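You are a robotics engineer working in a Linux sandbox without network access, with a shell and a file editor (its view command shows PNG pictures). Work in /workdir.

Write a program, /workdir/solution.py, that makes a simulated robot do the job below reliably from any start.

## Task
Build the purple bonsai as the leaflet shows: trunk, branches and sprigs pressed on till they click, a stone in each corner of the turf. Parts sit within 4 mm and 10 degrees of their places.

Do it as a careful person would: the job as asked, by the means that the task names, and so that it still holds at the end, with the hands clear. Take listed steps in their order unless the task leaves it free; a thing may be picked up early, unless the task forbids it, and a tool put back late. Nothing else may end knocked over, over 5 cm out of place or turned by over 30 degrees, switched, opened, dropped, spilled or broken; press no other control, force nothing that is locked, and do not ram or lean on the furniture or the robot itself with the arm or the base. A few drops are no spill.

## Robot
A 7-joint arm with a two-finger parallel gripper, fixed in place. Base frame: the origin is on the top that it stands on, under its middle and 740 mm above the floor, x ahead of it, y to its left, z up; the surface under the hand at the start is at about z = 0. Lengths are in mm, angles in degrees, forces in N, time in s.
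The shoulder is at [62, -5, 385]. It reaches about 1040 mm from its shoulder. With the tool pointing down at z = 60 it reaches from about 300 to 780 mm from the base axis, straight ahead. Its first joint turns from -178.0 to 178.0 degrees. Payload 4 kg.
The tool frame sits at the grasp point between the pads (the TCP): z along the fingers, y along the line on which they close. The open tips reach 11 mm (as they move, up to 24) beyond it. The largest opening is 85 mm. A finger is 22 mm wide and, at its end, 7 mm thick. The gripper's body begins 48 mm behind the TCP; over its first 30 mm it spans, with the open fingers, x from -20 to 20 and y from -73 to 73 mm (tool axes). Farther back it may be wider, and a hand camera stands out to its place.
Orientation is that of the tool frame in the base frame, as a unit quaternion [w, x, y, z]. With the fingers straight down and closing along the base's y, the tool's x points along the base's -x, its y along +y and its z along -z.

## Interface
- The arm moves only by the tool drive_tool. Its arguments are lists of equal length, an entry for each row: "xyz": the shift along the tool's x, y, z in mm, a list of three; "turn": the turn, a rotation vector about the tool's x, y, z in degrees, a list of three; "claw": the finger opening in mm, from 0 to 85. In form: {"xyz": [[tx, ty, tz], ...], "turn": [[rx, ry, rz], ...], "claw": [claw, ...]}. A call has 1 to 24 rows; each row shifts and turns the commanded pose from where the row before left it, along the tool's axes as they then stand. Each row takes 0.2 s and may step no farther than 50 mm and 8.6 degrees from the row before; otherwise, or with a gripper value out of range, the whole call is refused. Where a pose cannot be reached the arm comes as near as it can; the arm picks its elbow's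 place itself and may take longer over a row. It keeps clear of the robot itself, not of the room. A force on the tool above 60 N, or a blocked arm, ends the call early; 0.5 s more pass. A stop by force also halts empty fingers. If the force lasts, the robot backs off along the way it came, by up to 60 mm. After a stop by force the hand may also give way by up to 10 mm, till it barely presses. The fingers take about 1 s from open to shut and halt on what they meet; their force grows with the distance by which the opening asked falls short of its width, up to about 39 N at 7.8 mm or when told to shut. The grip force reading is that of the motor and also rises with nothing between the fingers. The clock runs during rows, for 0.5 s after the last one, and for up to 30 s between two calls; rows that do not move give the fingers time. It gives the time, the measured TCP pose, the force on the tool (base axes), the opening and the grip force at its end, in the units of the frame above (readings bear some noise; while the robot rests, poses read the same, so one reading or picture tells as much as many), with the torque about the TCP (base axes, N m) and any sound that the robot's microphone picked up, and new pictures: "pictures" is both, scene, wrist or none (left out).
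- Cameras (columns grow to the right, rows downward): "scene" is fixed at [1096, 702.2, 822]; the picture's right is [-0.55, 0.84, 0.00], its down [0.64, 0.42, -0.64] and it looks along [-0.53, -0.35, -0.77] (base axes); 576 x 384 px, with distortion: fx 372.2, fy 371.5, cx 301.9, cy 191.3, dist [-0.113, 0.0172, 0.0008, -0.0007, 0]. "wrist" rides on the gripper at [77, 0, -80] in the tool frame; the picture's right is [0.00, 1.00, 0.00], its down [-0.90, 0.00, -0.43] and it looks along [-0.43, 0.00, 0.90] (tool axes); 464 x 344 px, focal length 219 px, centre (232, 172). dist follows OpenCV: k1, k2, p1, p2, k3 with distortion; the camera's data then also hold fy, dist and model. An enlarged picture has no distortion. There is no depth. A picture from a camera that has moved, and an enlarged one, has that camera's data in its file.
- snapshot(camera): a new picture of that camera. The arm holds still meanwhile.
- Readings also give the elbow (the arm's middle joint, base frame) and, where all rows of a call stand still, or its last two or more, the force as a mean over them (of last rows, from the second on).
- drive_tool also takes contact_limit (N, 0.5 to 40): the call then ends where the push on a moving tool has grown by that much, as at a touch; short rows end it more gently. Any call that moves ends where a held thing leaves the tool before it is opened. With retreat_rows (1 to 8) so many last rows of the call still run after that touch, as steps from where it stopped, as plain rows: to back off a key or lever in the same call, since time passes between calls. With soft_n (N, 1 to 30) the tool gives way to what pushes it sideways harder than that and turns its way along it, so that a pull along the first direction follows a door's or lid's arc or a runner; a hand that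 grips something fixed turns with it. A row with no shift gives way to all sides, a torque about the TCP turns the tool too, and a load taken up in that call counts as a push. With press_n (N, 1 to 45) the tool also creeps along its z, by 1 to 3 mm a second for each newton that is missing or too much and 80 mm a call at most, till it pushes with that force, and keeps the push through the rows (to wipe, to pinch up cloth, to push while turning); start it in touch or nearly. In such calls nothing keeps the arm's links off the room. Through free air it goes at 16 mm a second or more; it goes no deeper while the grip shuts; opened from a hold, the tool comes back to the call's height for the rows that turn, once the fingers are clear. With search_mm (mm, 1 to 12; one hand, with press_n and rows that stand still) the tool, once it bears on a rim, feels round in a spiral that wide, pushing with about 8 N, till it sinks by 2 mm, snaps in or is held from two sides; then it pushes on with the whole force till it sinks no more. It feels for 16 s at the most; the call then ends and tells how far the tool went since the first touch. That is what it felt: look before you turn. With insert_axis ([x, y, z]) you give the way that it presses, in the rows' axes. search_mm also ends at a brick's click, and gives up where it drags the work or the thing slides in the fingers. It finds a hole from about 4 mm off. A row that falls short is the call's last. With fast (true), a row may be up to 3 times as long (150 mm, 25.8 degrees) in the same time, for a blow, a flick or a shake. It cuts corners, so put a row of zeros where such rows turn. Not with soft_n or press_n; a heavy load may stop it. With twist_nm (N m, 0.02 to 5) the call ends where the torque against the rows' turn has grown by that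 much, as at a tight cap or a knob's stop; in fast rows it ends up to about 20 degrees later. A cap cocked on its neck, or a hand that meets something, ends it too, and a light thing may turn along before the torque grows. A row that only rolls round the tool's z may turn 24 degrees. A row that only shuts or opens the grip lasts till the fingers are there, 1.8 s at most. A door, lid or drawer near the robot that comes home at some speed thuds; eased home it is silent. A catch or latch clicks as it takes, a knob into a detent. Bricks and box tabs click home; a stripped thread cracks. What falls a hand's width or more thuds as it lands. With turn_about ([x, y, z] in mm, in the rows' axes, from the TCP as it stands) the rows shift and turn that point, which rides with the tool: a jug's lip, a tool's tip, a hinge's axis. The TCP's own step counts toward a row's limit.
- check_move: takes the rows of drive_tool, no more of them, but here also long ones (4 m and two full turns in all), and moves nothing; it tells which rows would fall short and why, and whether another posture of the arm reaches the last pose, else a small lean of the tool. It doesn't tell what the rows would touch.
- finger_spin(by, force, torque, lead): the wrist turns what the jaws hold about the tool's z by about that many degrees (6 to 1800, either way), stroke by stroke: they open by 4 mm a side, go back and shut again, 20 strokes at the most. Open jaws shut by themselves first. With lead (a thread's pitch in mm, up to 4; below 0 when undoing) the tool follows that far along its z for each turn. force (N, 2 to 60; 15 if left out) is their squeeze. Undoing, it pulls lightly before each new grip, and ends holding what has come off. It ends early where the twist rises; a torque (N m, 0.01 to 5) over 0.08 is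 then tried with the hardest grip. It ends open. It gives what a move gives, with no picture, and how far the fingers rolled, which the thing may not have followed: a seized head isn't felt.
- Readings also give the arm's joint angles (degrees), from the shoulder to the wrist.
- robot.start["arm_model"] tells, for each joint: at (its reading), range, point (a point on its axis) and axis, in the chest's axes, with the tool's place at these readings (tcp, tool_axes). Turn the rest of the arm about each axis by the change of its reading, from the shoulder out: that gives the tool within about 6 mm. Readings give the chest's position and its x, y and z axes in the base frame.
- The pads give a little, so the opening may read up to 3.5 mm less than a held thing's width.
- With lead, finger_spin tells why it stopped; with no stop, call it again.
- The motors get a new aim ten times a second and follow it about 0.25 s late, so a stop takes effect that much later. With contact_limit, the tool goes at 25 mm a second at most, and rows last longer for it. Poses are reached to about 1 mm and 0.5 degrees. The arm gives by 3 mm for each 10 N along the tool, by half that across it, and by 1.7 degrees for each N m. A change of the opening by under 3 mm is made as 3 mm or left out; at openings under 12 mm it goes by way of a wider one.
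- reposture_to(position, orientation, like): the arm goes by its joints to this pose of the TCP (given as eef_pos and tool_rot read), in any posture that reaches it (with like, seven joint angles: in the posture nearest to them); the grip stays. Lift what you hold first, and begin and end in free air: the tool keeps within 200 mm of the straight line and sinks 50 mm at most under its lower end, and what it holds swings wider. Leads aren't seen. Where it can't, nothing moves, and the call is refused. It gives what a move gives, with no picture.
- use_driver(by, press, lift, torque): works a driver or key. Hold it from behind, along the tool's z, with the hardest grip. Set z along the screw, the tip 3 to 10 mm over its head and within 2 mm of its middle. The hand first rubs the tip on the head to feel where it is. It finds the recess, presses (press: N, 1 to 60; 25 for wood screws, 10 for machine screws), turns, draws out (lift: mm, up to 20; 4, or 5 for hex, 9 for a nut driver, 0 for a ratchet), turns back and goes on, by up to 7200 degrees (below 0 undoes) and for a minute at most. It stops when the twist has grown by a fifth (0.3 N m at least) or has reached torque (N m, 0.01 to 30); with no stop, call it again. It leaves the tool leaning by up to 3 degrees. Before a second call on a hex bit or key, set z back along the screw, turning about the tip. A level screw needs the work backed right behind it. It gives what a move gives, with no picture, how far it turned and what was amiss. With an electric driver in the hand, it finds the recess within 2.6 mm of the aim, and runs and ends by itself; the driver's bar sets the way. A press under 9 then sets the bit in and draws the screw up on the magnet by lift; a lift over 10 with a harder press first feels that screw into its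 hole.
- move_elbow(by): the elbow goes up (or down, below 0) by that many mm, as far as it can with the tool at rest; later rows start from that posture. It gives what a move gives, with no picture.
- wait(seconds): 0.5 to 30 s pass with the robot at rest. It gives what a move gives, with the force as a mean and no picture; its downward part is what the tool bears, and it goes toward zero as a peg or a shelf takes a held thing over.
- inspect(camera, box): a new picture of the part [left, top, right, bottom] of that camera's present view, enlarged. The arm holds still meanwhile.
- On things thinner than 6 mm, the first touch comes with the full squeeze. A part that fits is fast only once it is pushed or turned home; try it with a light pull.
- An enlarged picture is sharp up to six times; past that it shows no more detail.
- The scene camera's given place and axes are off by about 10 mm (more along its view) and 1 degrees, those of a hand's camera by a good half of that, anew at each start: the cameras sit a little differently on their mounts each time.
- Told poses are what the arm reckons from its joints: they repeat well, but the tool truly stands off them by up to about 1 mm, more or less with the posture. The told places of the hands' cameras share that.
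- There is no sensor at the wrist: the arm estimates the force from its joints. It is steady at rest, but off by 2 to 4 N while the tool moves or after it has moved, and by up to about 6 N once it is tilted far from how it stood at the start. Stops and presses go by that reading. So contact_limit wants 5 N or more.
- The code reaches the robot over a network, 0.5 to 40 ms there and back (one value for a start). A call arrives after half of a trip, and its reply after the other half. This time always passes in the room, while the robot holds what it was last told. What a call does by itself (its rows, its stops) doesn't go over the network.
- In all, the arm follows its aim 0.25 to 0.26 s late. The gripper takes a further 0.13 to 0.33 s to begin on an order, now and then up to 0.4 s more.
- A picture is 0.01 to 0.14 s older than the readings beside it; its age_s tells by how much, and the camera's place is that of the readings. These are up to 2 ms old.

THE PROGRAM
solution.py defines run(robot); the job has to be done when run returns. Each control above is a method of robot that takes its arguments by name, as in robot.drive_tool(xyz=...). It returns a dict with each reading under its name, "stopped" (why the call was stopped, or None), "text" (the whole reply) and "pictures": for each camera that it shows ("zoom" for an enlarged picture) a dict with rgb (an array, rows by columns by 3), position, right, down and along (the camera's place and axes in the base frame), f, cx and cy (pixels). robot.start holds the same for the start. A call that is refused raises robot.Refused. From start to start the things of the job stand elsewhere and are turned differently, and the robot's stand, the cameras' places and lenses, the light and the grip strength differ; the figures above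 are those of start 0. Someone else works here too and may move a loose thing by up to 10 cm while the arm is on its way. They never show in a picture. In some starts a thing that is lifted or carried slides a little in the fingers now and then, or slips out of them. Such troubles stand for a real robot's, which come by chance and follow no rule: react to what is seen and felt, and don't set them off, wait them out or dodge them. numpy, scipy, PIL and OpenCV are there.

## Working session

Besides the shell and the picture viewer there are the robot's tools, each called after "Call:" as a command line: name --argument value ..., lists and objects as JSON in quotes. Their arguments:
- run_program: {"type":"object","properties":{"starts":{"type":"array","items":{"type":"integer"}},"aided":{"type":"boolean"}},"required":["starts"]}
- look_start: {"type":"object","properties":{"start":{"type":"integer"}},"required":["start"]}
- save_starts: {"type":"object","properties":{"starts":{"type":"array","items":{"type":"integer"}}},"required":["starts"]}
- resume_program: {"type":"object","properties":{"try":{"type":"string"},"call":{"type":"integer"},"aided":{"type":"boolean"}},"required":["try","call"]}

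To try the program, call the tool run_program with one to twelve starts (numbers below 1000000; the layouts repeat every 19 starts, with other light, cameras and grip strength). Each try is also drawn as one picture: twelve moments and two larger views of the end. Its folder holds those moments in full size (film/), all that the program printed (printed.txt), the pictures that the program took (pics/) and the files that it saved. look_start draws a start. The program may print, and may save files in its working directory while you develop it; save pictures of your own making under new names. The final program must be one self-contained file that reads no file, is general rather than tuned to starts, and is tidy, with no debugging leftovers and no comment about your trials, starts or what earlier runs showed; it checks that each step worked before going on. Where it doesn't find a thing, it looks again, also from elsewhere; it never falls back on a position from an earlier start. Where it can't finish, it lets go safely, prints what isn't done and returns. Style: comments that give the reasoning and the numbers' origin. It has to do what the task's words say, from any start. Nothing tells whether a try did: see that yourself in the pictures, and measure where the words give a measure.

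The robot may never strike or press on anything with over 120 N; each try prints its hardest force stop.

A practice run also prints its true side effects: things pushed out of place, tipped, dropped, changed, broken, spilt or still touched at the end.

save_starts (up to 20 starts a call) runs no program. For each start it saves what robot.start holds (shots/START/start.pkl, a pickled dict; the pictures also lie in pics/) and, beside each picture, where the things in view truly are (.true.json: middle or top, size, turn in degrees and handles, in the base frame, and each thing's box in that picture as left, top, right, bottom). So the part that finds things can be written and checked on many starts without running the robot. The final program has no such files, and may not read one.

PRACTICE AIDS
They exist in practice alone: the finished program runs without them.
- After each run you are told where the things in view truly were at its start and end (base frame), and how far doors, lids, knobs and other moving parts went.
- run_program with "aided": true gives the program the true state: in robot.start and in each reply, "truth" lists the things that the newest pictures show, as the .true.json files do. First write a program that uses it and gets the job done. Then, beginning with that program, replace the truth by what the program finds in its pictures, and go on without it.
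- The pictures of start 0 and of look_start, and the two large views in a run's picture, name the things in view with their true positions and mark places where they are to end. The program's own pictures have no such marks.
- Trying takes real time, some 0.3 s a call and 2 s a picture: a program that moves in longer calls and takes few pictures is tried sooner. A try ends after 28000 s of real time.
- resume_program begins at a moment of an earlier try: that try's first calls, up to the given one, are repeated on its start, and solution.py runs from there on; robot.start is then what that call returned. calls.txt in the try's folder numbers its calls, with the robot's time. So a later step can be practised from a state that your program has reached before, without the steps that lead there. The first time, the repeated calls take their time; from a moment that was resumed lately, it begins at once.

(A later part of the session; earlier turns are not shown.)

```bash
cd /workdir && cat src/60_arm.py src/85_hold.py src/90_job.py exp/e6.py exp/state.py
```

```text
# ---------------------------------------------------------------- driving the arm

class Arm:
    """The robot's controls, with what has to be remembered between calls."""

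    def __init__(self, robot):
        self.robot, self.reading = robot, robot.start
        self.kin = Kinematics(robot.start)
        self.aim = self.tool  # rows count from the commanded pose, not from the measured one
        self.claw = 85.0
        self.mount = NOMINAL_MOUNT
        self.scene = View(robot.start["pictures"]["scene"], robot_body(self.kin, self.joints, self.opening))
        self.wrist = robot.start["pictures"]["wrist"]
        self.settled, self.scene_is_calibrated = True, False

    @property
    def tool(self):
        w, x, y, z = self.reading["tool_rot"]
        return pose(self.reading["eef_pos"], Rotation.from_quat([x, y, z, w]).as_matrix())

    @property
    def joints(self):
        return np.array(self.reading["joint angles"], float)

    @property
    def opening(self):
        return float(self.reading["grip_width"])

    def call(self, control, **arguments):
        try:
            self.reading = getattr(self.robot, control)(**arguments)
        except self.robot.Refused as refusal:
            raise Trouble(f"{control} was refused: {refusal}") from None
        self.settled = False
        log(control, {k: v for k, v in arguments.items() if k not in ("xyz", "turn", "claw", "like", "orientation", "position")}, "->", brief(self.reading))  # DEV
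        return self.reading["stopped"]

    def drive(self, poses, **options):
        """Rows through these poses. Returns why the call was stopped, or None."""
        steps = inv(np.array([self.aim, *poses[:-1]])) @ np.array(poses)
        stopped = self.call("drive_tool", xyz=steps[:, :3, 3].tolist(), turn=rotvec(steps[:, :3, :3]).tolist(),
                            claw=[self.claw] * len(poses), **options)
        self.aim = self.tool if stopped or "press_n" in options or gap(self.tool, poses[-1])[0] > 6 else poses[-1]
        return stopped

    def line(self, target, step=25.0, **options):
        """Straight to a pose, ending with a still row in which the arm catches up."""
        distance, angle = gap(self.aim, target)
        count = int(np.clip(np.ceil(max(distance / step, angle / 6)), 1, 23))
        return self.drive([between(self.aim, target, k / count) for k in range(1, count + 1)] + [target], **options)

    def glide(self, target, step=25.0):
        """A straight move that should meet nothing."""
        stopped = self.line(target, step)
        if stopped or gap(self.tool, target)[0] > 6:
            raise Trouble(f"a straight move fell short ({stopped})")
        self.settled = True

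    def grip(self, opening):
        opening = float(np.clip(opening, 0, 85))
        if opening != self.claw:
            self.claw = opening
            self.drive([self.aim])

    def rest(self):
        if not self.settled:
            self.call("wait", seconds=0.5)
            self.settled = True

    def follow(self, route):
        """Goes through postures, in hops short enough for the robot to take them joint by joint as planned."""
        for goal in route:
            start = self.joints
            hops = int(max(np.abs(goal - start) @ JOINT_WEIGHT / 110, np.abs(goal - start).max() / 120)) + 1
            for share in np.arange(1, hops + 1) / hops:
                self.hop(start + share * (goal - start))

    def hop(self, q, splits=2):
        target = self.kin.forward(q)
        x, y, z, w = Rotation.from_matrix(target[:3, :3]).as_quat().tolist()
        try:
            stopped = self.call("reposture_to", position=target[:3, 3].tolist(), orientation=[w, x, y, z], like=q.tolist())
        except Trouble:
            if splits == 0:
                raise
            self.hop((self.joints + q) / 2, splits - 1)
            return self.hop(q, splits - 1)
        log("   dq", (self.joints - q).round())  # DEV
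        self.aim = self.tool if stopped else target
        if stopped:
            raise Trouble(f"the arm was stopped on its way ({stopped})")

    def camera(self):
        """The hand camera as it stands, without a new picture."""
        return View(self.wrist, hand_body(self.opening), self.tool, self.mount)

    def look(self, at=None, radius=None, camera="wrist"):
        """A new picture: the whole view, or enlarged to show a ball of this radius round a point."""
        self.rest()
        whole = self.camera() if camera == "wrist" else self.scene
        if at is None or not whole.shows(at):
            reply = self.robot.snapshot(camera=camera)
        else:
            middle, depth = whole.project(at)
            share = np.clip(2 * radius * whole.focal[1] / depth / whole.size[1], 1 / 6, 1)
            corner = np.clip(middle - share * whole.size / 2, 0, (1 - share) * whole.size)
            reply = self.robot.inspect(camera=camera, box=[*corner.tolist(), *(corner + share * whole.size).tolist()])
        picture = reply["pictures"].get("zoom") or reply["pictures"][camera]
        DEV["truth"] = reply.get("truth")  # DEV
        if camera == "wrist":
            view = View(picture, hand_body(self.opening), self.tool, self.mount)
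        else:
            view = View(picture, robot_body(self.kin, self.joints, self.opening))
            view.pose = self.scene.pose
        keep(view, picture, self)  # DEV
        return view


# ---------------------------------------------------------------- taking, holding and laying down

EASE = 5  # how much wider than a part the fingers open to leave it


class Step:
    """One part's place on the planter, and how far the peg or pin there goes into it."""

    def __init__(self, name, kind, seat, depth=0.0, mate=None):
        self.name, self.kind, self.seat, self.depth, self.mate = name, kind, seat, depth, mate
        self.turns = level_poses([0, 0, 0], 15 if kind is SPRIG else 360)  # a sprig is round
        if kind is STONE:  # a finger just fits between it and the rim if it sits 1.6 mm farther from that side
            self.turns = pose(-1.6 * np.sign(seat[:3, 3]) * [EX, EY])


def leaflet_steps():
    """In the leaflet's order. Within one of its pictures the lower pins come first, while the hand has room there."""
    steps = [Step(f"stone {k + 1}", STONE, place) for k, place in enumerate(STONE_PLACES)] + [Step("trunk", TRUNK, TRUNK_SEAT, 17.4)]
    pins = {"trunk": [("trunk's tip", TRUNK_SEAT @ pose(TRUNK_TIP))]}
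    for colour, (top, azimuth) in STUBS.items():
        kind, seat = BRANCHES[colour], TRUNK_SEAT @ pose(top, rot(azimuth * UP))
        steps.append(Step(kind.name, kind, seat, PEG_LENGTH))
        pins[colour] = [(f"{kind.name}'s pin {k + 1}", seat @ pose(pin)) for k, pin in enumerate(kind.pins)]
    for group in (pins["trunk"] + pins["blue"], pins["red"], pins["yellow"]):
        steps += [Step(f"sprig on the {name}", SPRIG, seat, PIN_LENGTH) for name, seat in sorted(group, key=lambda pin: pin[1][2, 3])]
    return steps


class Handler(Bench):
    def rate(self, poses, grips, obstacles, spare, least=1.2):
        """Costs and postures (poses x grips) of the hand at a part that stands at one of these poses."""
        tools = np.reshape(poses, (-1, 1, 4, 4)) @ grips["tool"]
        widths = np.broadcast_to(grips["width"], tools.shape[:2])
        cost, q = rate_grips(self.kin, obstacles, tools.reshape(-1, 4, 4), widths.ravel(), spare, self.arm.joints, least)
        return cost.reshape(tools.shape[:2]), q.reshape(*tools.shape[:2], 7)

    def seat_costs(self, step, without):
        """For each firm grip, the cost of putting the part in its place with it."""
        grips, stone = step.kind.grips, step.kind is STONE
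        seats = self.planter.pose @ step.seat @ (step.turns if stone else np.eye(4))
        cost = self.rate(seats, grips, self.obstacles(without), EASE, 0 if stone else 1.2)[0].min(0)
        if step.kind is SPRIG:  # grips that differ only by a turn about the stem serve alike
            family = np.unique(grips["tool"][:, 2].round(2) + 0.0, axis=0, return_inverse=True)[1].ravel()
            cost = np.array([cost[family == k].min() for k in range(family.max() + 1)])[family]
        return cost + grips["cost"]

    def pick_costs(self, part, grips):
        """Grips like those that have failed on the part cost more."""
        cost, q = self.rate(part.pose, grips, self.obstacles(part), part.kind.spare)
        for tool in part.tried:
            cost[0] += 4 * (norm(grips["tool"][:, :3, 3] - tool[:3, 3]) < 12) * (angle_between(grips["tool"][:, :3, 1], tool[:3, 1]) < 20)
        return cost[0], q[0]

    def free_spots(self, obstacles, count=5):
        """Places on the bare table with much room round them and in easy reach."""
        places = apply(self.table, block(np.arange(-540, 541, 20), np.arange(100, 500, 20), [0]))
        room = cKDTree(obstacles.balls[obstacles.balls[:, 2] < 250, :2]).query(places[:, :2])[0]
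        merit = np.minimum(room, 130) - 0.3 * np.maximum(np.abs(norm(places - self.kin.shoulder * [1, 1, 0]) - 560) - 120, 0)
        merit[obstacles.block_gap((places + 12 * UP)[:, None]) < 10] = -np.inf
        return [T[:3, 3] for T in distinct(pose(places[np.argsort(-merit)]), count, 55, 0)]

    def plan_rests(self, kind, seat_cost, obstacles):
        """Poses to lay a part down in, each with the cost of getting it from there to its place."""
        rests = (level_poses(self.free_spots(obstacles), 30)[:, None] @ np.array(kind.rests)).reshape(-1, 4, 4)
        rests = rests[obstacles.load_gap(shifted(rests, 9 * UP), kind.balls) > 6]
        finals = some_best(seat_cost, 60)
        if not len(rests) or not len(finals):
            raise Trouble(f"no way to turn the {kind.name} over")
        onward = (self.rate(rests, subset(kind.grips, finals), obstacles, kind.spare)[0] + seat_cost[finals]).min(1)
        return rests, np.minimum(onward, 25)  # a poor rest may still lead to a better one

    def locate(self, part):
        """Looks at a part from two sides, and farther round if it is not there any more."""
        DEV["tag"] = "locate"  # DEV
        for distance, radius in ((230, part.kind.reach + 55), (330, part.kind.reach + 130)):
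            views = self.look_round(part.middle, distance, radius, 2 if distance < 300 else 3, (88, 70, 55, 42), part.kind is STONE)
            kinds = {SPRIG, STONE, part.kind} if distance < 300 else {SPRIG, STONE, *BLACK_KINDS}
            found = [new for new in self.take_stock(views, part.middle, radius - 15, kinds) if new.kind is part.kind]
            if found:
                new = min(found, key=lambda new: norm(new.middle - part.middle))
                if distance > 300:
                    raise Trouble(f"the {part.kind.name} lies elsewhere")
                new.tried = part.tried if norm(new.middle - part.middle) < 6 else []
                fit([new], new.views)
                return new
        self.loose = [other for other in self.loose if other is not part]
        raise Trouble(f"the {part.kind.name} is gone")

    def plan_detour(self, part, seat_cost):
        """The ways to take a part and lay it down so that it can be taken better: grips, costs, postures,
        and the rests with their onward costs."""
        obstacles = self.obstacles(part)
        rests, onward = self.plan_rests(part.kind, seat_cost, obstacles)
        loose = loose_grips(self.kin, obstacles, part)
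        grips = {key: np.concatenate([part.kind.grips[key], loose[key]]) for key in loose}
        cost, q = self.pick_costs(part, grips)
        picks, best = some_best(cost + grips["cost"], 80), some_best(onward, 80)
        grips, cost, q = subset(grips, picks), cost[picks], q[picks]
        if len(picks):
            cost += grips["cost"] + (self.rate(rests[best], grips, obstacles, EASE)[0] + onward[best, None]).min(0)
        return grips, cost, q, rests, onward

    def fetch(self, step):
        """Takes a part for this step, if need be by way of laying it down otherwise. Returns when it is held ready."""
        kind = step.kind
        for _ in range(4):
            if not any(part.kind is kind for part in self.loose):
                self.survey()
            parts = [part for part in self.loose if part.kind is kind]
            if not parts:
                raise Trouble(f"no {kind.name} is to be found")
            seat_cost = self.seat_costs(step, parts[0] if len(parts) == 1 else None)
            costs = [self.pick_costs(part, kind.grips)[0] for part in parts]
            ranks = [min((cost + seat_cost).min(), cost.min() + 20, 60) + 4 * part.failures for cost, part in zip(costs, parts)]
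            log("ranks", np.array(ranks))  # DEV
            self.target = parts[np.argmin(ranks)]
            part = self.target = self.locate(self.target)
            cost, q = self.pick_costs(part, kind.grips)
            log("pick", np.isfinite(cost).sum(), "seat", np.isfinite(seat_cost).sum(), "both", np.isfinite(cost + seat_cost).sum(), "best %.1f" % (cost + seat_cost).min())  # DEV
            direct = cost + seat_cost
            if direct.min() > 9:
                grips, detour, detour_q, rests, onward = self.plan_detour(part, seat_cost)
                log("detour %.1f" % detour.min(initial=99), len(detour), len(rests))  # DEV
                if detour.min(initial=np.inf) + 3 < direct.min():
                    self.pick(part, grips, detour, detour_q)
                    self.lay_down(rests, onward)
                    continue
            return self.pick(part, kind.grips, direct, q)
        raise Trouble(f"the {kind.name} does not come to lie in a useful way")

    def pick(self, part, grips, cost, q):
        arm, kind = self.arm, part.kind
        for k in np.argsort(cost)[:8]:
            if np.isfinite(cost[k]):
                arm.grip(grips["width"][k] + kind.spare)
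                if self.travel(q[k], part.pose @ grips["tool"][k] @ pose([0, 0, -BACK_OFF]), self.obstacles()):
                    break
        else:
            raise Trouble(f"the {kind.name} is out of reach")
        part.tried = part.tried + [grips["tool"][k]]
        log("grip", k, "cost %.1f" % cost[k], "width", grips["width"][k], "z in part", grips["tool"][k, :3, 2], "at", grips["tool"][k, :3, 3], "z", (part.pose @ grips["tool"][k])[:3, 2])  # DEV
        DEV["tag"] = "before"  # DEV
        view = self.screened([arm.look(part.middle, kind.reach + 12)], pot=part.middle[2] < TURF)
        before = part.pose
        if presence(part, view) < 0.3:
            raise Trouble(f"the {kind.name} has been moved")
        fit([part], part.views + view)
        log("sharpened", gap(before, part.pose), "match %.2f" % part.match, part.pose[:3, 3], part.pose[:3, 0], part.pose[:3, 2]); note_truth(kind.name)  # DEV
        at = part.pose @ grips["tool"][k]
        at = shifted(at, max(2.0 - apply(at, hand_corners(grips["width"][k]))[:, 2].min(), 0) * UP)
        arm.glide(at @ pose([0, 0, -38]), 15)
        if arm.line(at, 5, contact_limit=7) and gap(arm.tool, at)[0] > 2.5:
            arm.line(at @ pose([0, 0, -BACK_OFF]), 12)
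            raise Trouble(f"the fingers met something on their way to the {kind.name}")
        arm.grip(0)
        arm.rest()
        self.loose.remove(part)
        self.held = Part(kind, inv(arm.tool) @ part.pose, (1.2, 1.0, 1.2, 3, 6, 3))
        self.held.held, self.held.width, self.origin = True, grips["width"][k], part
        self.check_hold()
        if arm.line(shifted(arm.aim, LIFT * UP), 5, contact_limit=25):
            raise Trouble(f"the {kind.name} does not come free")
        self.measure_held()

    def check_hold(self):
        """The pads read up to 3.5 mm under a part's width, a sprig's crown gives by 10 mm, and limbs are knotty."""
        short = self.held.width - self.arm.opening
        if not -6 < short < (14 if self.held.width > 40 else 7) or self.arm.opening < 3:
            raise Trouble(f"the {self.held.kind.name} is not in the fingers")

    def measure_held(self):
        arm, held = self.arm, self.held
        self.check_hold()
        DEV["tag"] = "held"  # DEV
        view = arm.look(apply(arm.tool, held.middle), held.kind.reach + 10)
        before = held.pose
        find_in_hand(held, view, arm.opening)
        log("in hand", (held.pose - before)[:3, 3], rotvec(held.pose[:3, :3] @ before[:3, :3].T), "match %.2f" % held.match, held.seen, held.spread); note_truth(held.kind.name, arm.tool @ held.pose)  # DEV

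    def bring(self, goals, extra=0.0):
        """Carries the held part over the best of these goals, and returns that."""
        held, obstacles = self.held, self.obstacles()
        tools = goals @ inv(held.pose)
        cost, q = rate_grips(self.kin, obstacles, tools, np.full(len(tools), held.width), EASE, self.arm.joints, -1.5)
        cost += extra
        log("bring", np.sort(cost)[:4])  # DEV
        for k in np.argsort(cost)[:6]:
            if np.isfinite(cost[k]) and self.travel(q[k], shifted(tools[k], LIFT * UP), obstacles):
                self.check_hold()
                return goals[k]
        raise Trouble(f"no way to carry the {held.kind.name} there")

    def let_go(self):
        arm, held = self.arm, self.held
        arm.grip(held.width + EASE)
        self.held = None
        arm.line(arm.aim @ pose([0, 0, -BACK_OFF]), 10)

    def lay_down(self, rests, onward):
        arm = self.arm
        rest = self.bring(rests, onward)
        at = rest @ inv(self.held.pose)
        arm.glide(shifted(at, 8 * UP), 10)
        arm.line(shifted(at, -1 * UP), 2, contact_limit=5)
        self.loose.append(Part(self.held.kind, rest))
        self.let_go()


def subset(grips, rows):
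    return {key: column[rows] for key, column in grips.items()}


def some_best(cost, count):
    """Indices of finite costs: the best, and an even spread of the rest for variety."""
    order = np.argsort(cost)[:np.isfinite(cost).sum()]
    rest = order[count // 2:]
    return np.r_[order[:count // 2], rest[::max(2 * len(rest) // count, 1)]].astype(int)


# ---------------------------------------------------------------- building

class Job(Handler):
    def assembly(self, play, pivot=(0, 0, 0)):
        """The planter and all that is on it, as one body. Stones lie less exactly, so they only hide things."""
        solids, limbs = [(COLOURS[colour], corners) for colour, corners in PLANTER.shape.solids], []
        for step in self.built:
            shape = step.kind.shape
            solids += [("hidden" if step.kind is STONE else COLOURS[colour], apply(step.seat, corners)) for colour, corners in shape.solids]
            limbs += [placed_balls(step.seat, limb) for limb in shape.limbs]
        return Body(Shape(solids, limbs), self.planter.pose, play, pivot=pivot)

    def check_planter(self):
        DEV["tag"] = "planter"  # DEV
        view = self.arm.look(apply(self.planter.pose, [0, 0, 90]), 140)
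        body = self.assembly((3, 3, 0.3, 0.05, 0.05, 1.5))
        fit([body], [view.behind([self.held])], (6, 4, 2.5, 1.5, 1, 0.7))
        log("planter moved", (body.pose - self.planter.pose)[:3, 3], gap(body.pose, self.planter.pose)[1], "match %.2f" % body.match, body.seen)  # DEV
        if body.match < 0.3:
            raise Trouble("the planter has been moved")
        self.planter.pose = body.pose

    def line_up(self, step, place, height):
        """Brings the held part so high over its place, and measures both in one picture. Returns the tool pose
        at which the part is home."""
        arm, held = self.arm, self.held
        arm.glide(shifted(self.planter.pose @ place @ inv(held.pose), height * UP), 8)
        DEV["tag"] = "lineup"  # DEV
        view = arm.look(apply(self.planter.pose @ place, [0, 0, height]), {SPRIG: 30, STONE: 45}.get(step.kind, 60))
        body = self.assembly((1.2, 1.2, 0.4, 0.2, 0.2, 0.5), place[:3, 3])
        before = held.pose
        held.play = np.array([1.0, 0.7, 1.0, 1.5, 2, 1.5])
        fit([held, body], [view])
        log("line up: held", (held.pose - before)[:3, 3], rotvec(held.pose[:3, :3] @ before[:3, :3].T), "match %.2f" % held.match, held.seen, "target", ((body.pose - self.planter.pose) @ place)[:3, 3], "match %.2f" % body.match, body.seen); note_truth(held.kind.name, arm.tool @ held.pose)  # DEV
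        return arm.aim @ inv(arm.tool) @ body.pose @ place @ inv(held.pose)

    def put(self, step):
        arm, held = self.arm, self.held
        goal = self.bring(self.planter.pose @ step.seat @ step.turns)
        place = inv(self.planter.pose) @ goal
        self.check_planter()
        home = self.line_up(step, place, step.depth + 8)
        arm.glide(shifted(home, (step.depth + 4) * UP), 3)
        arm.line(shifted(home, -4 * UP), 2, contact_limit=5 if step.kind is STONE else 8)
        arm.rest()
        log("touch at", (arm.tool - home)[:3, 3])  # DEV
        if step.kind is not STONE:
            down = (-arm.aim[2, :3]).tolist()
            arm.drive([arm.aim] * 4, press_n=25, insert_axis=down, search_mm=4)
            log("pressed at", (arm.tool - home)[:3, 3])  # DEV
            arm.rest()
            log("rested at", (arm.tool - home)[:3, 3])  # DEV
            arm.drive([shifted(arm.aim, 2 * UP)] * 3)
            log("eased at", (arm.tool - home)[:3, 3])  # DEV
        self.let_go()
        step.seat = place
        self.built.append(step)
        DEV["tag"] = "after"  # DEV
        arm.look(apply(self.planter.pose @ place, step.kind.middle), step.kind.reach + 20)
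        note_truth(step.kind.name, self.planter.pose @ place)  # DEV


def run(robot):
    import traceback
    DEV["robot"] = robot; DEV["start"] = robot.start
    steps = leaflet_steps(); job = load(robot, RESUME, steps) if RESUME else Job(robot)
    try:
        if not RESUME:
            job.survey(job.calibrate()); dump(job, "bench")
        for k, step in enumerate(steps):
            if step in job.built: continue
            if k > STOP: break
            log("=====", step.name)
            if job.held is None:
                job.fetch(step); dump(job, "held%d" % k)
            job.put(step); dump(job, "done%d" % k)
    except Exception as e:
        print("trouble at", len(job.built), repr(e)); log(traceback.format_exc())
    save("views", DEV["views"])
KINDS = {k.name: k for k in (PLANTER, STONE, SPRIG, *BLACK_KINDS, *BOARDS)}
def dump(job, name):
    a = job.arm
    P = lambda p: (p.kind.name, p.pose)
    save(name, dict(table=job.table, leaflet=job.leaflet, planter=job.planter.pose, mount=a.mount, scene=a.scene.pose, cal=a.scene_is_calibrated, aim=a.aim, claw=a.claw,
        boards=[P(p) for p in job.boards], loose=[P(p) for p in job.loose], built=[(s.name, s.seat) for s in job.built],
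        held=None if job.held is None else (*P(job.held), job.held.width), t=a.reading["t"], reading={k: v for k, v in a.reading.items() if k not in ("truth", "pictures")}, start={k: v for k, v in DEV["start"].items() if k != "truth"}))
    log("STATE", name, "t", a.reading["t"])
def load(robot, path, steps):
    S = pickle.load(open(path, "rb"))
    now = robot.start
    class R:
        start = S["start"]
    job = Job(R); a = job.arm; a.robot = robot; a.reading = now; DEV["start"] = S["start"]
    if "joint angles" not in now: a.call("wait", seconds=0.5)
    a.mount, a.scene.pose, a.scene_is_calibrated, a.aim, a.claw = S["mount"], S["scene"], S["cal"], S["aim"], S["claw"]
    job.table, job.leaflet, job.surveyed = S["table"], S["leaflet"], True
    job.planter = Part(PLANTER, S["planter"], play=(15, 15, 0.5, 0.05, 0.05, 5))
    job.boards = [Part(KINDS[k], T) for k, T in S["boards"]]; job.loose = [Part(KINDS[k], T) for k, T in S["loose"]]
    for name, seat in S["built"]:
        s = [s for s in steps if s.name == name][0]; s.seat = seat; job.built.append(s)
    if S["held"]:
        k, T, w = S["held"]; job.held = Part(KINDS[k], T, (1.2, 1.0, 1.2, 3, 6, 3)); job.held.held, job.held.width = True, w
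        if k == "sprig": job.held.shape = sprig_shape(min(a.opening / 40, 1))
    return job
```

```bash
cd /workdir && cat src/20_vision.py
```

```text
# ---------------------------------------------------------------- pictures and model fitting

# The hand camera's nominal place and axes (right, down, along) in the tool frame, from the robot's description.
NOMINAL_MOUNT = pose([77, 0, -80], frame_zy([-0.4305, 0, 0.9026], [-0.9026, 0, -0.4305]))
MOUNT_PLAY = np.array([6, 6, 12, 0.7, 0.7, 0.7])  # its mounting error, from the same source
ARM_PLAY = np.array([0.3, 0.3, 0.3, 0.05, 0.05, 0.05])  # how far a told tool pose is off, from posture to posture
SCENE_PLAY = np.array([1, 1, 1, 0.1, 0.1, 0.1])  # the same for the scene camera, once it is calibrated

# For each colour, the mix of red, green and blue that drops across its outline against wood, turf or black.
COLOUR_MIX = {
    "black": (-0.7, -0.3, 0), "white": (0, 0.2, 0.8), "grey": (0.5, 0, 0.5), "green": (-1.0, 1.3, -0.3),
    "red": (0.8, -1.0, 0.2), "yellow": (0.4, 0.6, -1.2), "blue": (-0.7, 0, 0.7), "lilac": (0.2, -1.5, 1.3),
    "stone": (0, 0, 0),  # told by its pallor instead, as its shaded side is darker than the table
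    "hidden": (0, 0, 0),  # hides what is behind it, but its own outline is not trusted
}
COLOURS = list(COLOUR_MIX)


def colour_masks(rgb):
    """How far each pixel is inside each colour class. Ratios of channels stand changes of light: the wood has
    red : green : blue of about 1 : 0.83 : 0.61, its shadows are browner, and white has 1 : 0.97 : 0.9."""
    r, g, b = cv2.split(cv2.GaussianBlur(rgb, (0, 0), 0.6) + 5)
    bright = max(np.percentile(r[::4, ::4], 85), 150)
    warm = (b / r)[::4, ::4][(r > 0.6 * bright)[::4, ::4]]
    warm = warm[(warm > 0.45) & (warm < 0.76)]
    pale = 1.25 * np.clip(np.median(warm) if warm.size > 300 else 0.62, 0.57, 0.68)  # between wood and white, in this light
    return dict(
        white=np.minimum.reduce([(b / r - pale) / 0.04, (r / g - 0.87) / 0.04, (g / bright - 0.55) / 0.08]),
        black=np.minimum((0.55 - r / bright) / 0.08, (0.3 * r + 4 - np.abs(r - b)) / 5),
        wood=np.minimum.reduce([(pale - b / r) / 0.04, (1 - g / r) / 0.03, (g / r - 0.6) / 0.05, (r / bright - 0.4) / 0.08]),
        lilac=(np.minimum(r, b) / g - 1.1) / 0.07,
        purple=(np.minimum(r, b) / g - 1.55) / 0.15,
        stem=np.minimum(np.minimum(r, b) / g - 1.08, 1.6 - np.minimum(r, b) / g) / 0.07,
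        pallor=b / r * np.clip(r / bright / 0.6, 0, 1),  # not a class: stones are paler than the table, boards less pale
        green=(g / np.maximum(r, b) - 1.07) / 0.07,
        red=np.minimum((r / np.maximum(g, b) - 1.85) / 0.2, (r - 60) / 15),
        yellow=np.minimum.reduce([(g / b - 2.1) / 0.25, (g / r - 0.68) / 0.04, (r - 70) / 15]),
        blue=np.minimum((b / r - 1.5) / 0.2, (g / r - 1.1) / 0.1))


class View:
    """A picture with its camera, and the body of the robot, which hides things in it. The hand camera's views
    also know the tool pose they were taken from."""

    def __init__(self, picture, screen, tool=None, mount=None):
        self.rgb = picture["rgb"].astype(np.float32)
        self.size = np.array(self.rgb.shape[1::-1])
        self.focal = np.array([picture["f"], picture.get("fy", picture["f"])])
        self.centre = np.array([picture["cx"], picture["cy"]]) - 0.5  # told from the corner of the first pixel
        self.dist = np.array(picture.get("dist", [0] * 5), float)
        self.tool, self.screens = tool, [screen]
        self.pose = told_camera(picture) if tool is None else tool @ mount
        self.play = SCENE_PLAY if tool is None else ARM_PLAY
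        self.masks = {}

    def behind(self, screens):
        """The same view with more things in it that only hide others."""
        view = copy(self)
        view.screens, view.masks = self.screens + screens, {}
        return view

    def mask(self, colour):
        """A picture that is 1 where the colour is, -1 where it is not, and 0 where the view is hidden."""
        if not self.masks:
            free = (paint(self, [])[0] < 0).astype(np.float32)
            self.masks = {name: np.clip(value, -1, 1) * free for name, value in colour_masks(self.rgb).items()}
            self.masks["open"] = free
        return self.masks[colour]

    def probe(self, colour, points, leeway=0):
        """The colour's mask at these points; 0 outside the picture. With leeway, it falls off over so many mm."""
        pixels, depth = self.project(points)
        if not leeway:
            return sample(self.mask(colour), pixels, 0) * (depth > 5)
        if (colour, "distance") not in self.masks:
            self.masks[colour, "distance"] = cv2.distanceTransform((self.mask(colour) <= 0).astype(np.uint8), cv2.DIST_L2, 3)
        miss = sample(self.masks[colour, "distance"], pixels) * depth / self.focal[0]
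        return np.maximum(1 - 2 * miss / leeway, -1) * self.probe("open", points)

    def blobs(self, colour, least=3):
        """Middles and areas of the patches of a colour, the largest first."""
        _, _, stats, middles = cv2.connectedComponentsWithStats((self.mask(colour) > 0).astype(np.uint8))
        order = 1 + np.argsort(-stats[1:, cv2.CC_STAT_AREA])
        order = order[stats[order, cv2.CC_STAT_AREA] >= least]
        return middles[order], stats[order, cv2.CC_STAT_AREA]

    def project(self, points):
        """Pixels and depths of points."""
        local = (points - self.pose[:3, 3]) @ self.pose[:3, :3]
        depth = local[..., 2]
        flat = local[..., :2] / np.maximum(depth, 1.0)[..., None]
        if self.dist.any():
            r2 = np.minimum(np.sum(flat ** 2, -1, keepdims=True), 2.0)
            flat = flat * (1 + self.dist[0] * r2 + self.dist[1] * r2 ** 2)
        return flat * self.focal + self.centre, depth

    def rays(self, pixels):
        bent = (np.asarray(pixels, float) - self.centre) / self.focal
        flat = bent
        for _ in range(8 if self.dist.any() else 0):
            r2 = np.sum(flat ** 2, -1, keepdims=True)
            flat = bent / (1 + self.dist[0] * r2 + self.dist[1] * r2 ** 2)
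        return unit(np.concatenate([flat, np.ones_like(flat[..., :1])], -1) @ self.pose[:3, :3].T)

    def on_level(self, pixels, z):
        """Where the rays of these pixels meet the level z."""
        rays = self.rays(pixels)
        return self.pose[:3, 3] + rays * ((z - self.pose[2, 3]) / np.minimum(rays[..., 2], -0.02))[..., None]

    def shows(self, points, border=2):
        pixels, depth = self.project(points)
        return (depth > 5) & np.all((pixels >= border) & (pixels <= self.size - 1 - border), -1)


def told_camera(picture):
    axes = np.stack([picture["right"], picture["down"], picture["along"]], 1)
    return pose(picture["position"], Rotation.from_matrix(axes).as_matrix())


def sample(image, pixels, outside=None):
    """The image's values at pixel positions of any shape, interpolated."""
    flat = np.ascontiguousarray(np.clip(pixels, -1e4, 1e4), np.float32).reshape(-1, 2)
    width = 1024  # remap wants a two-dimensional map of moderate size
    grid = np.zeros((len(flat) // width + 1, width, 2), np.float32)
    grid.reshape(-1, 2)[:len(flat)] = flat
    mode = dict(borderMode=cv2.BORDER_REPLICATE) if outside is None else dict(borderValue=(outside,) * 4)
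    values = cv2.remap(image, grid, None, cv2.INTER_LINEAR, **mode)
    return values.reshape((-1,) + image.shape[2:])[:len(flat)].reshape(pixels.shape[:-1] + image.shape[2:])


def ring(centre, radius, count=32):
    return np.asarray(centre, float) + radius * heading(np.arange(count) * 360.0 / count)


def drum(x, y, low, high, radius, top_radius=None, count=32):
    """The corners of an upright cylinder or cone."""
    return np.vstack([ring([x, y, low], radius, count), ring([x, y, high], top_radius or radius, count)])


def block(xs, ys, zs):
    return np.array([[x, y, z] for x in xs for y in ys for z in zs], float)


class Shape:
    """What a thing looks like: convex solids (colour, corners) and black limbs, chains of balls (x, y, z, radius)."""

    def __init__(self, solids, limbs=()):
        self.solids = [(COLOURS.index(colour), np.asarray(corners, float)) for colour, corners in solids]
        self.limbs = [np.asarray(limb, float) for limb in limbs]

    def pieces(self, eye):
        """Convex pieces (colour, corners) that have the thing's outline as seen from this point of its frame."""
        out = list(self.solids)
        circle = ring([0, 0, 0], 1.0, 16)
        for limb in self.limbs:
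            facing = frame_zy(limb[:, :3] - eye, unit([0.31, 0.83, 0.47]))
            discs = limb[:, None, :3] + limb[:, 3, None, None] * (circle @ np.swapaxes(facing, 1, 2))
            out += [(COLOURS.index("black"), discs[k:k + 2].reshape(-1, 3)) for k in range(len(limb) - 1)]
        return out


class Body:
    """A shape at a pose: in the base frame or, if held, in the tool frame. A fit may move it by about `play`
    (three shifts, three turns, one standard deviation, along its frame's parent axes); None keeps it still."""

    def __init__(self, shape, at, play=None, held=False, pivot=(0, 0, 0)):
        self.shape, self.pose, self.held, self.pivot = shape, at, held, np.array(pivot, float)
        self.play = None if play is None else np.array(play, float)
        self.match, self.seen, self.spread = 0.0, 0, np.full(6, np.inf)

    def placed(self, view):
        return view.tool @ self.pose if self.held else self.pose


def screen_of(solids, at=np.eye(4), held=False):
    return Body(Shape([("hidden", corners) for corners in solids]), at, held=held)


def paint(view, bodies):
    """Paints the pieces of the bodies and the view's screens from far to near. Returns the picture of piece numbers (-1: none) and the pieces
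    as (body number, piece number, colour, corners, pixels, outline's corner numbers)."""
    pieces = []
    for number, body in enumerate(bodies + view.screens):
        T = body.placed(view)
        for index, (colour, corners) in enumerate(body.shape.pieces(apply(inv(T), view.pose[:3, 3]))):
            colour = colour if number < len(bodies) else COLOURS.index("hidden")
            corners = apply(T, corners)
            pixels, depth = view.project(corners)
            if depth.min() > 5 and (pixels.max(0) > 0).all() and (pixels.min(0) < view.size).all():
                hull = cv2.convexHull(pixels.astype(np.float32), returnPoints=False)[:, 0]
                pieces.append((norm(corners - view.pose[:3, 3]).max(), (number, index, colour, corners, pixels, hull)))
    pieces = [piece for _, piece in sorted(pieces, key=lambda p: -p[0])]
    label = np.full(view.size[::-1], -1, np.int32)
    for k, (_, _, _, _, pixels, hull) in enumerate(pieces):
        cv2.fillConvexPoly(label, np.round(np.clip(pixels[hull], -3e4, 3e4) * 16).astype(np.int32), k, shift=4)
    return label, pieces


def outline(view, bodies, spacing=4.0):
    """Points along the visible outlines, a few pixels apart, as a dict of arrays; None if there are none."""
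    label, pieces = paint(view, bodies)
    rows = []
    for k, (number, index, colour, corners, pixels, hull) in enumerate(pieces):
        if COLOURS[colour] == "hidden" or len(hull) < 3:
            continue
        after = np.roll(hull, -1)
        side = pixels[after] - pixels[hull]
        length = norm(side)
        ends = np.cumsum(length)
        along = np.arange((k * 0.618 % 1) * spacing, ends[-1], spacing)
        edge = np.searchsorted(ends, along)
        share = 1 - (ends[edge] - along) / np.maximum(length[edge], 1e-9)
        rows.append(np.column_stack([
            corners[hull[edge]] + share[:, None] * (corners[after[edge]] - corners[hull[edge]]),
            unit(side[edge, ::-1] * [1, -1]), np.tile([number, index, colour], (len(edge), 1)),
            hull[edge], after[edge], share]))
    if not rows:
        return None
    rows = np.vstack(rows)
    rows = rows[view.shows(rows[:, :3], 5)]
    pixels, normal, colour = view.project(rows[:, :3])[0], rows[:, 3:5], rows[:, 7]
    colour_of = np.array([p[2] for p in pieces] + [-1])

    def colour_at(offset):
        u, v = np.round(pixels + offset * normal).astype(int).T
        return colour_of[label[v, u]]

    # Only edges count that have the piece's colour on their inside and another one outside.
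    outside, hidden = colour_at(1.6), COLOURS.index("hidden")
    keep = (colour_at(-1.2) == colour) & (outside != hidden) & (outside != colour) & (colour_at(3.5) != colour)
    if not keep.any():
        return None
    rows, mixes = rows[keep], np.array(list(COLOUR_MIX.values()))
    return dict(point=rows[:, :3], normal=rows[:, 3:5], body=rows[:, 5].astype(int), piece=rows[:, 6].astype(int),
                stone=rows[:, 7] == COLOURS.index("stone"),
                mix=mixes[rows[:, 7].astype(int)] - mixes[outside[keep]], corners=rows[:, 8:10].astype(int), share=rows[:, 10])


def measure_outline(view, bodies, reach):
    """The outline's points, each with how far outside it (pixels, within reach mm) the picture has its edge,
    how clear that edge is (0 to 1) and how that distance changes as the point moves (pixels per mm)."""
    o = outline(view, bodies)
    if o is None:
        return None
    pixels, depth = view.project(o["point"])
    o["scale"] = view.focal[0] / depth
    step = np.maximum(reach * o["scale"] / 10, 0.4)
    ticks = np.arange(-12, 13)
    line = sample(view.rgb, pixels[:, None] + (step[:, None] * ticks)[..., None] * o["normal"][:, None])

    def fall(profile):
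        return np.pad(profile[:, :-4] + profile[:, 1:-3] - profile[:, 3:-1] - profile[:, 4:], ((0, 0), (2, 2)), "edge") / 2

    drop = fall(np.einsum("nkc,nc->nk", line, o["mix"]))
    if o["stone"].any():
        line = line[o["stone"]] + 5
        drop[o["stone"]] = 250 * fall(line[..., 2] / line[..., :2].max(-1)) + 0.3 * np.abs(fall(line[..., 1]))
    best = np.clip(np.argmax(drop * np.exp(-0.5 * (ticks / 9) ** 2), 1), 3, 21)
    left, middle, right = (drop[np.arange(len(best)), best + k] for k in (-1, 0, 1))
    fine = np.clip(0.5 * (right - left) / np.maximum(2 * middle - left - right, 1e-3), -1, 1)
    o["offset"] = (ticks[best] + fine) * step
    o["clear"] = np.clip((middle / np.minimum(step / 0.7, 1) - 8) / 30, 0, 1)  # grain makes drops of up to 8 levels
    slope = np.sum(o["normal"] * (pixels - view.centre) / view.focal, 1)
    o["pull"] = o["scale"][:, None] * (np.column_stack([o["normal"], -slope]) @ view.pose[:3, :3].T)
    return o


def twist_rows(o, rows, about, axes=np.eye(3)):
    """How the offsets of these rows change with a shift (mm) and a turn (degrees) about a point, along given axes."""
    pull = o["pull"][rows]
    return np.hstack([pull @ axes, np.radians(np.cross(o["point"][rows] - about, pull)) @ axes])


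def fit(bodies, views, reaches=(3, 2, 1.2, 0.8, 0.6), mount=None):
    """Moves the bodies till their outlines lie on the pictures' edges, searching less far in each round.
    Each view's tool pose may give a little. With a mount, that is fitted too and returned."""
    count = len(bodies)
    first_view = 6 * count + 6
    play = np.concatenate([np.full(6, 1e-4) if b.play is None else b.play for b in bodies]
                          + [MOUNT_PLAY if mount is not None else np.full(6, 1e-4)]
                          + [np.r_[view.play, 0.4] for view in views])  # the last: blur fattens outlines, in pixels
    state = np.zeros(len(play))
    starts, tools = [b.pose for b in bodies], [v.tool for v in views]
    cameras = [v.pose for v in views]
    first_mount = mount
    for reach in list(reaches) + [None]:
        H, g = np.diag(play ** -2.0), -state / play ** 2
        good, seen = np.zeros(count), np.zeros(count)
        for k, view in enumerate(views):
            o = measure_outline(view, bodies, reach or reaches[-1])
            if o is None:
                continue
            J = np.zeros((len(o["offset"]), len(play)))
            column = first_view + 7 * k
            for number, body in enumerate(bodies):
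                rows = o["body"] == number
                J[rows, 6 * number:6 * number + 6] = twist_rows(
                    o, rows, apply(body.placed(view), body.pivot), view.tool[:3, :3] if body.held else np.eye(3))
                if not body.held:
                    J[rows, column:column + 6] = -twist_rows(o, rows, (cameras[k] if tools[k] is None else tools[k])[:3, 3])
            if view.tool is not None:
                J[:, 6 * count:first_view] = -twist_rows(o, slice(None), view.pose[:3, 3], view.tool[:3, :3])
            J[:, column + 6] = np.hypot(1, 0.6 * o["scale"])  # and the models are too fat or lean by some 0.2 mm
            error = o["offset"] - state[column + 6] * J[:, column + 6]
            width = np.maximum(0.3 * (reach or reaches[-1]) * o["scale"], 0.5)
            weight = o["clear"] / (1 + (error / width) ** 2) ** 2 / np.maximum(width, 1.0) ** 2
            H += J.T @ (J * weight[:, None])
            g += J.T @ (weight * error)
            np.add.at(good, o["body"], (o["clear"] > 0.2) & (np.abs(error) < np.maximum(0.55 * o["scale"], 0.9)))
            np.add.at(seen, o["body"], 1)
        if reach is None:
            break
        state += np.linalg.solve(H, g)
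        for number, body in enumerate(bodies):
            body.pose = nudged(starts[number], state[6 * number:6 * number + 6], apply(starts[number], body.pivot))
        if mount is not None:
            mount = nudged(first_mount, state[6 * count:first_view])
        for k, view in enumerate(views):
            give = state[first_view + 7 * k:]
            if tools[k] is None:
                view.pose = nudged(cameras[k], give)
            else:
                view.tool = nudged(tools[k], give)
                view.pose = view.tool @ (inv(tools[k]) @ cameras[k] if mount is None else mount)
    spread = np.sqrt(np.diag(np.linalg.inv(H)))
    for number, body in enumerate(bodies):
        body.seen, body.match = int(seen[number]), good[number] / max(seen[number], 1)
        body.spread = spread[6 * number:6 * number + 6]
    for view, tool, camera in zip(views, tools, cameras):
        view.fitted = view.pose
        view.tool, view.pose = tool, camera if mount is None or tool is None else tool @ mount
    return mount
```

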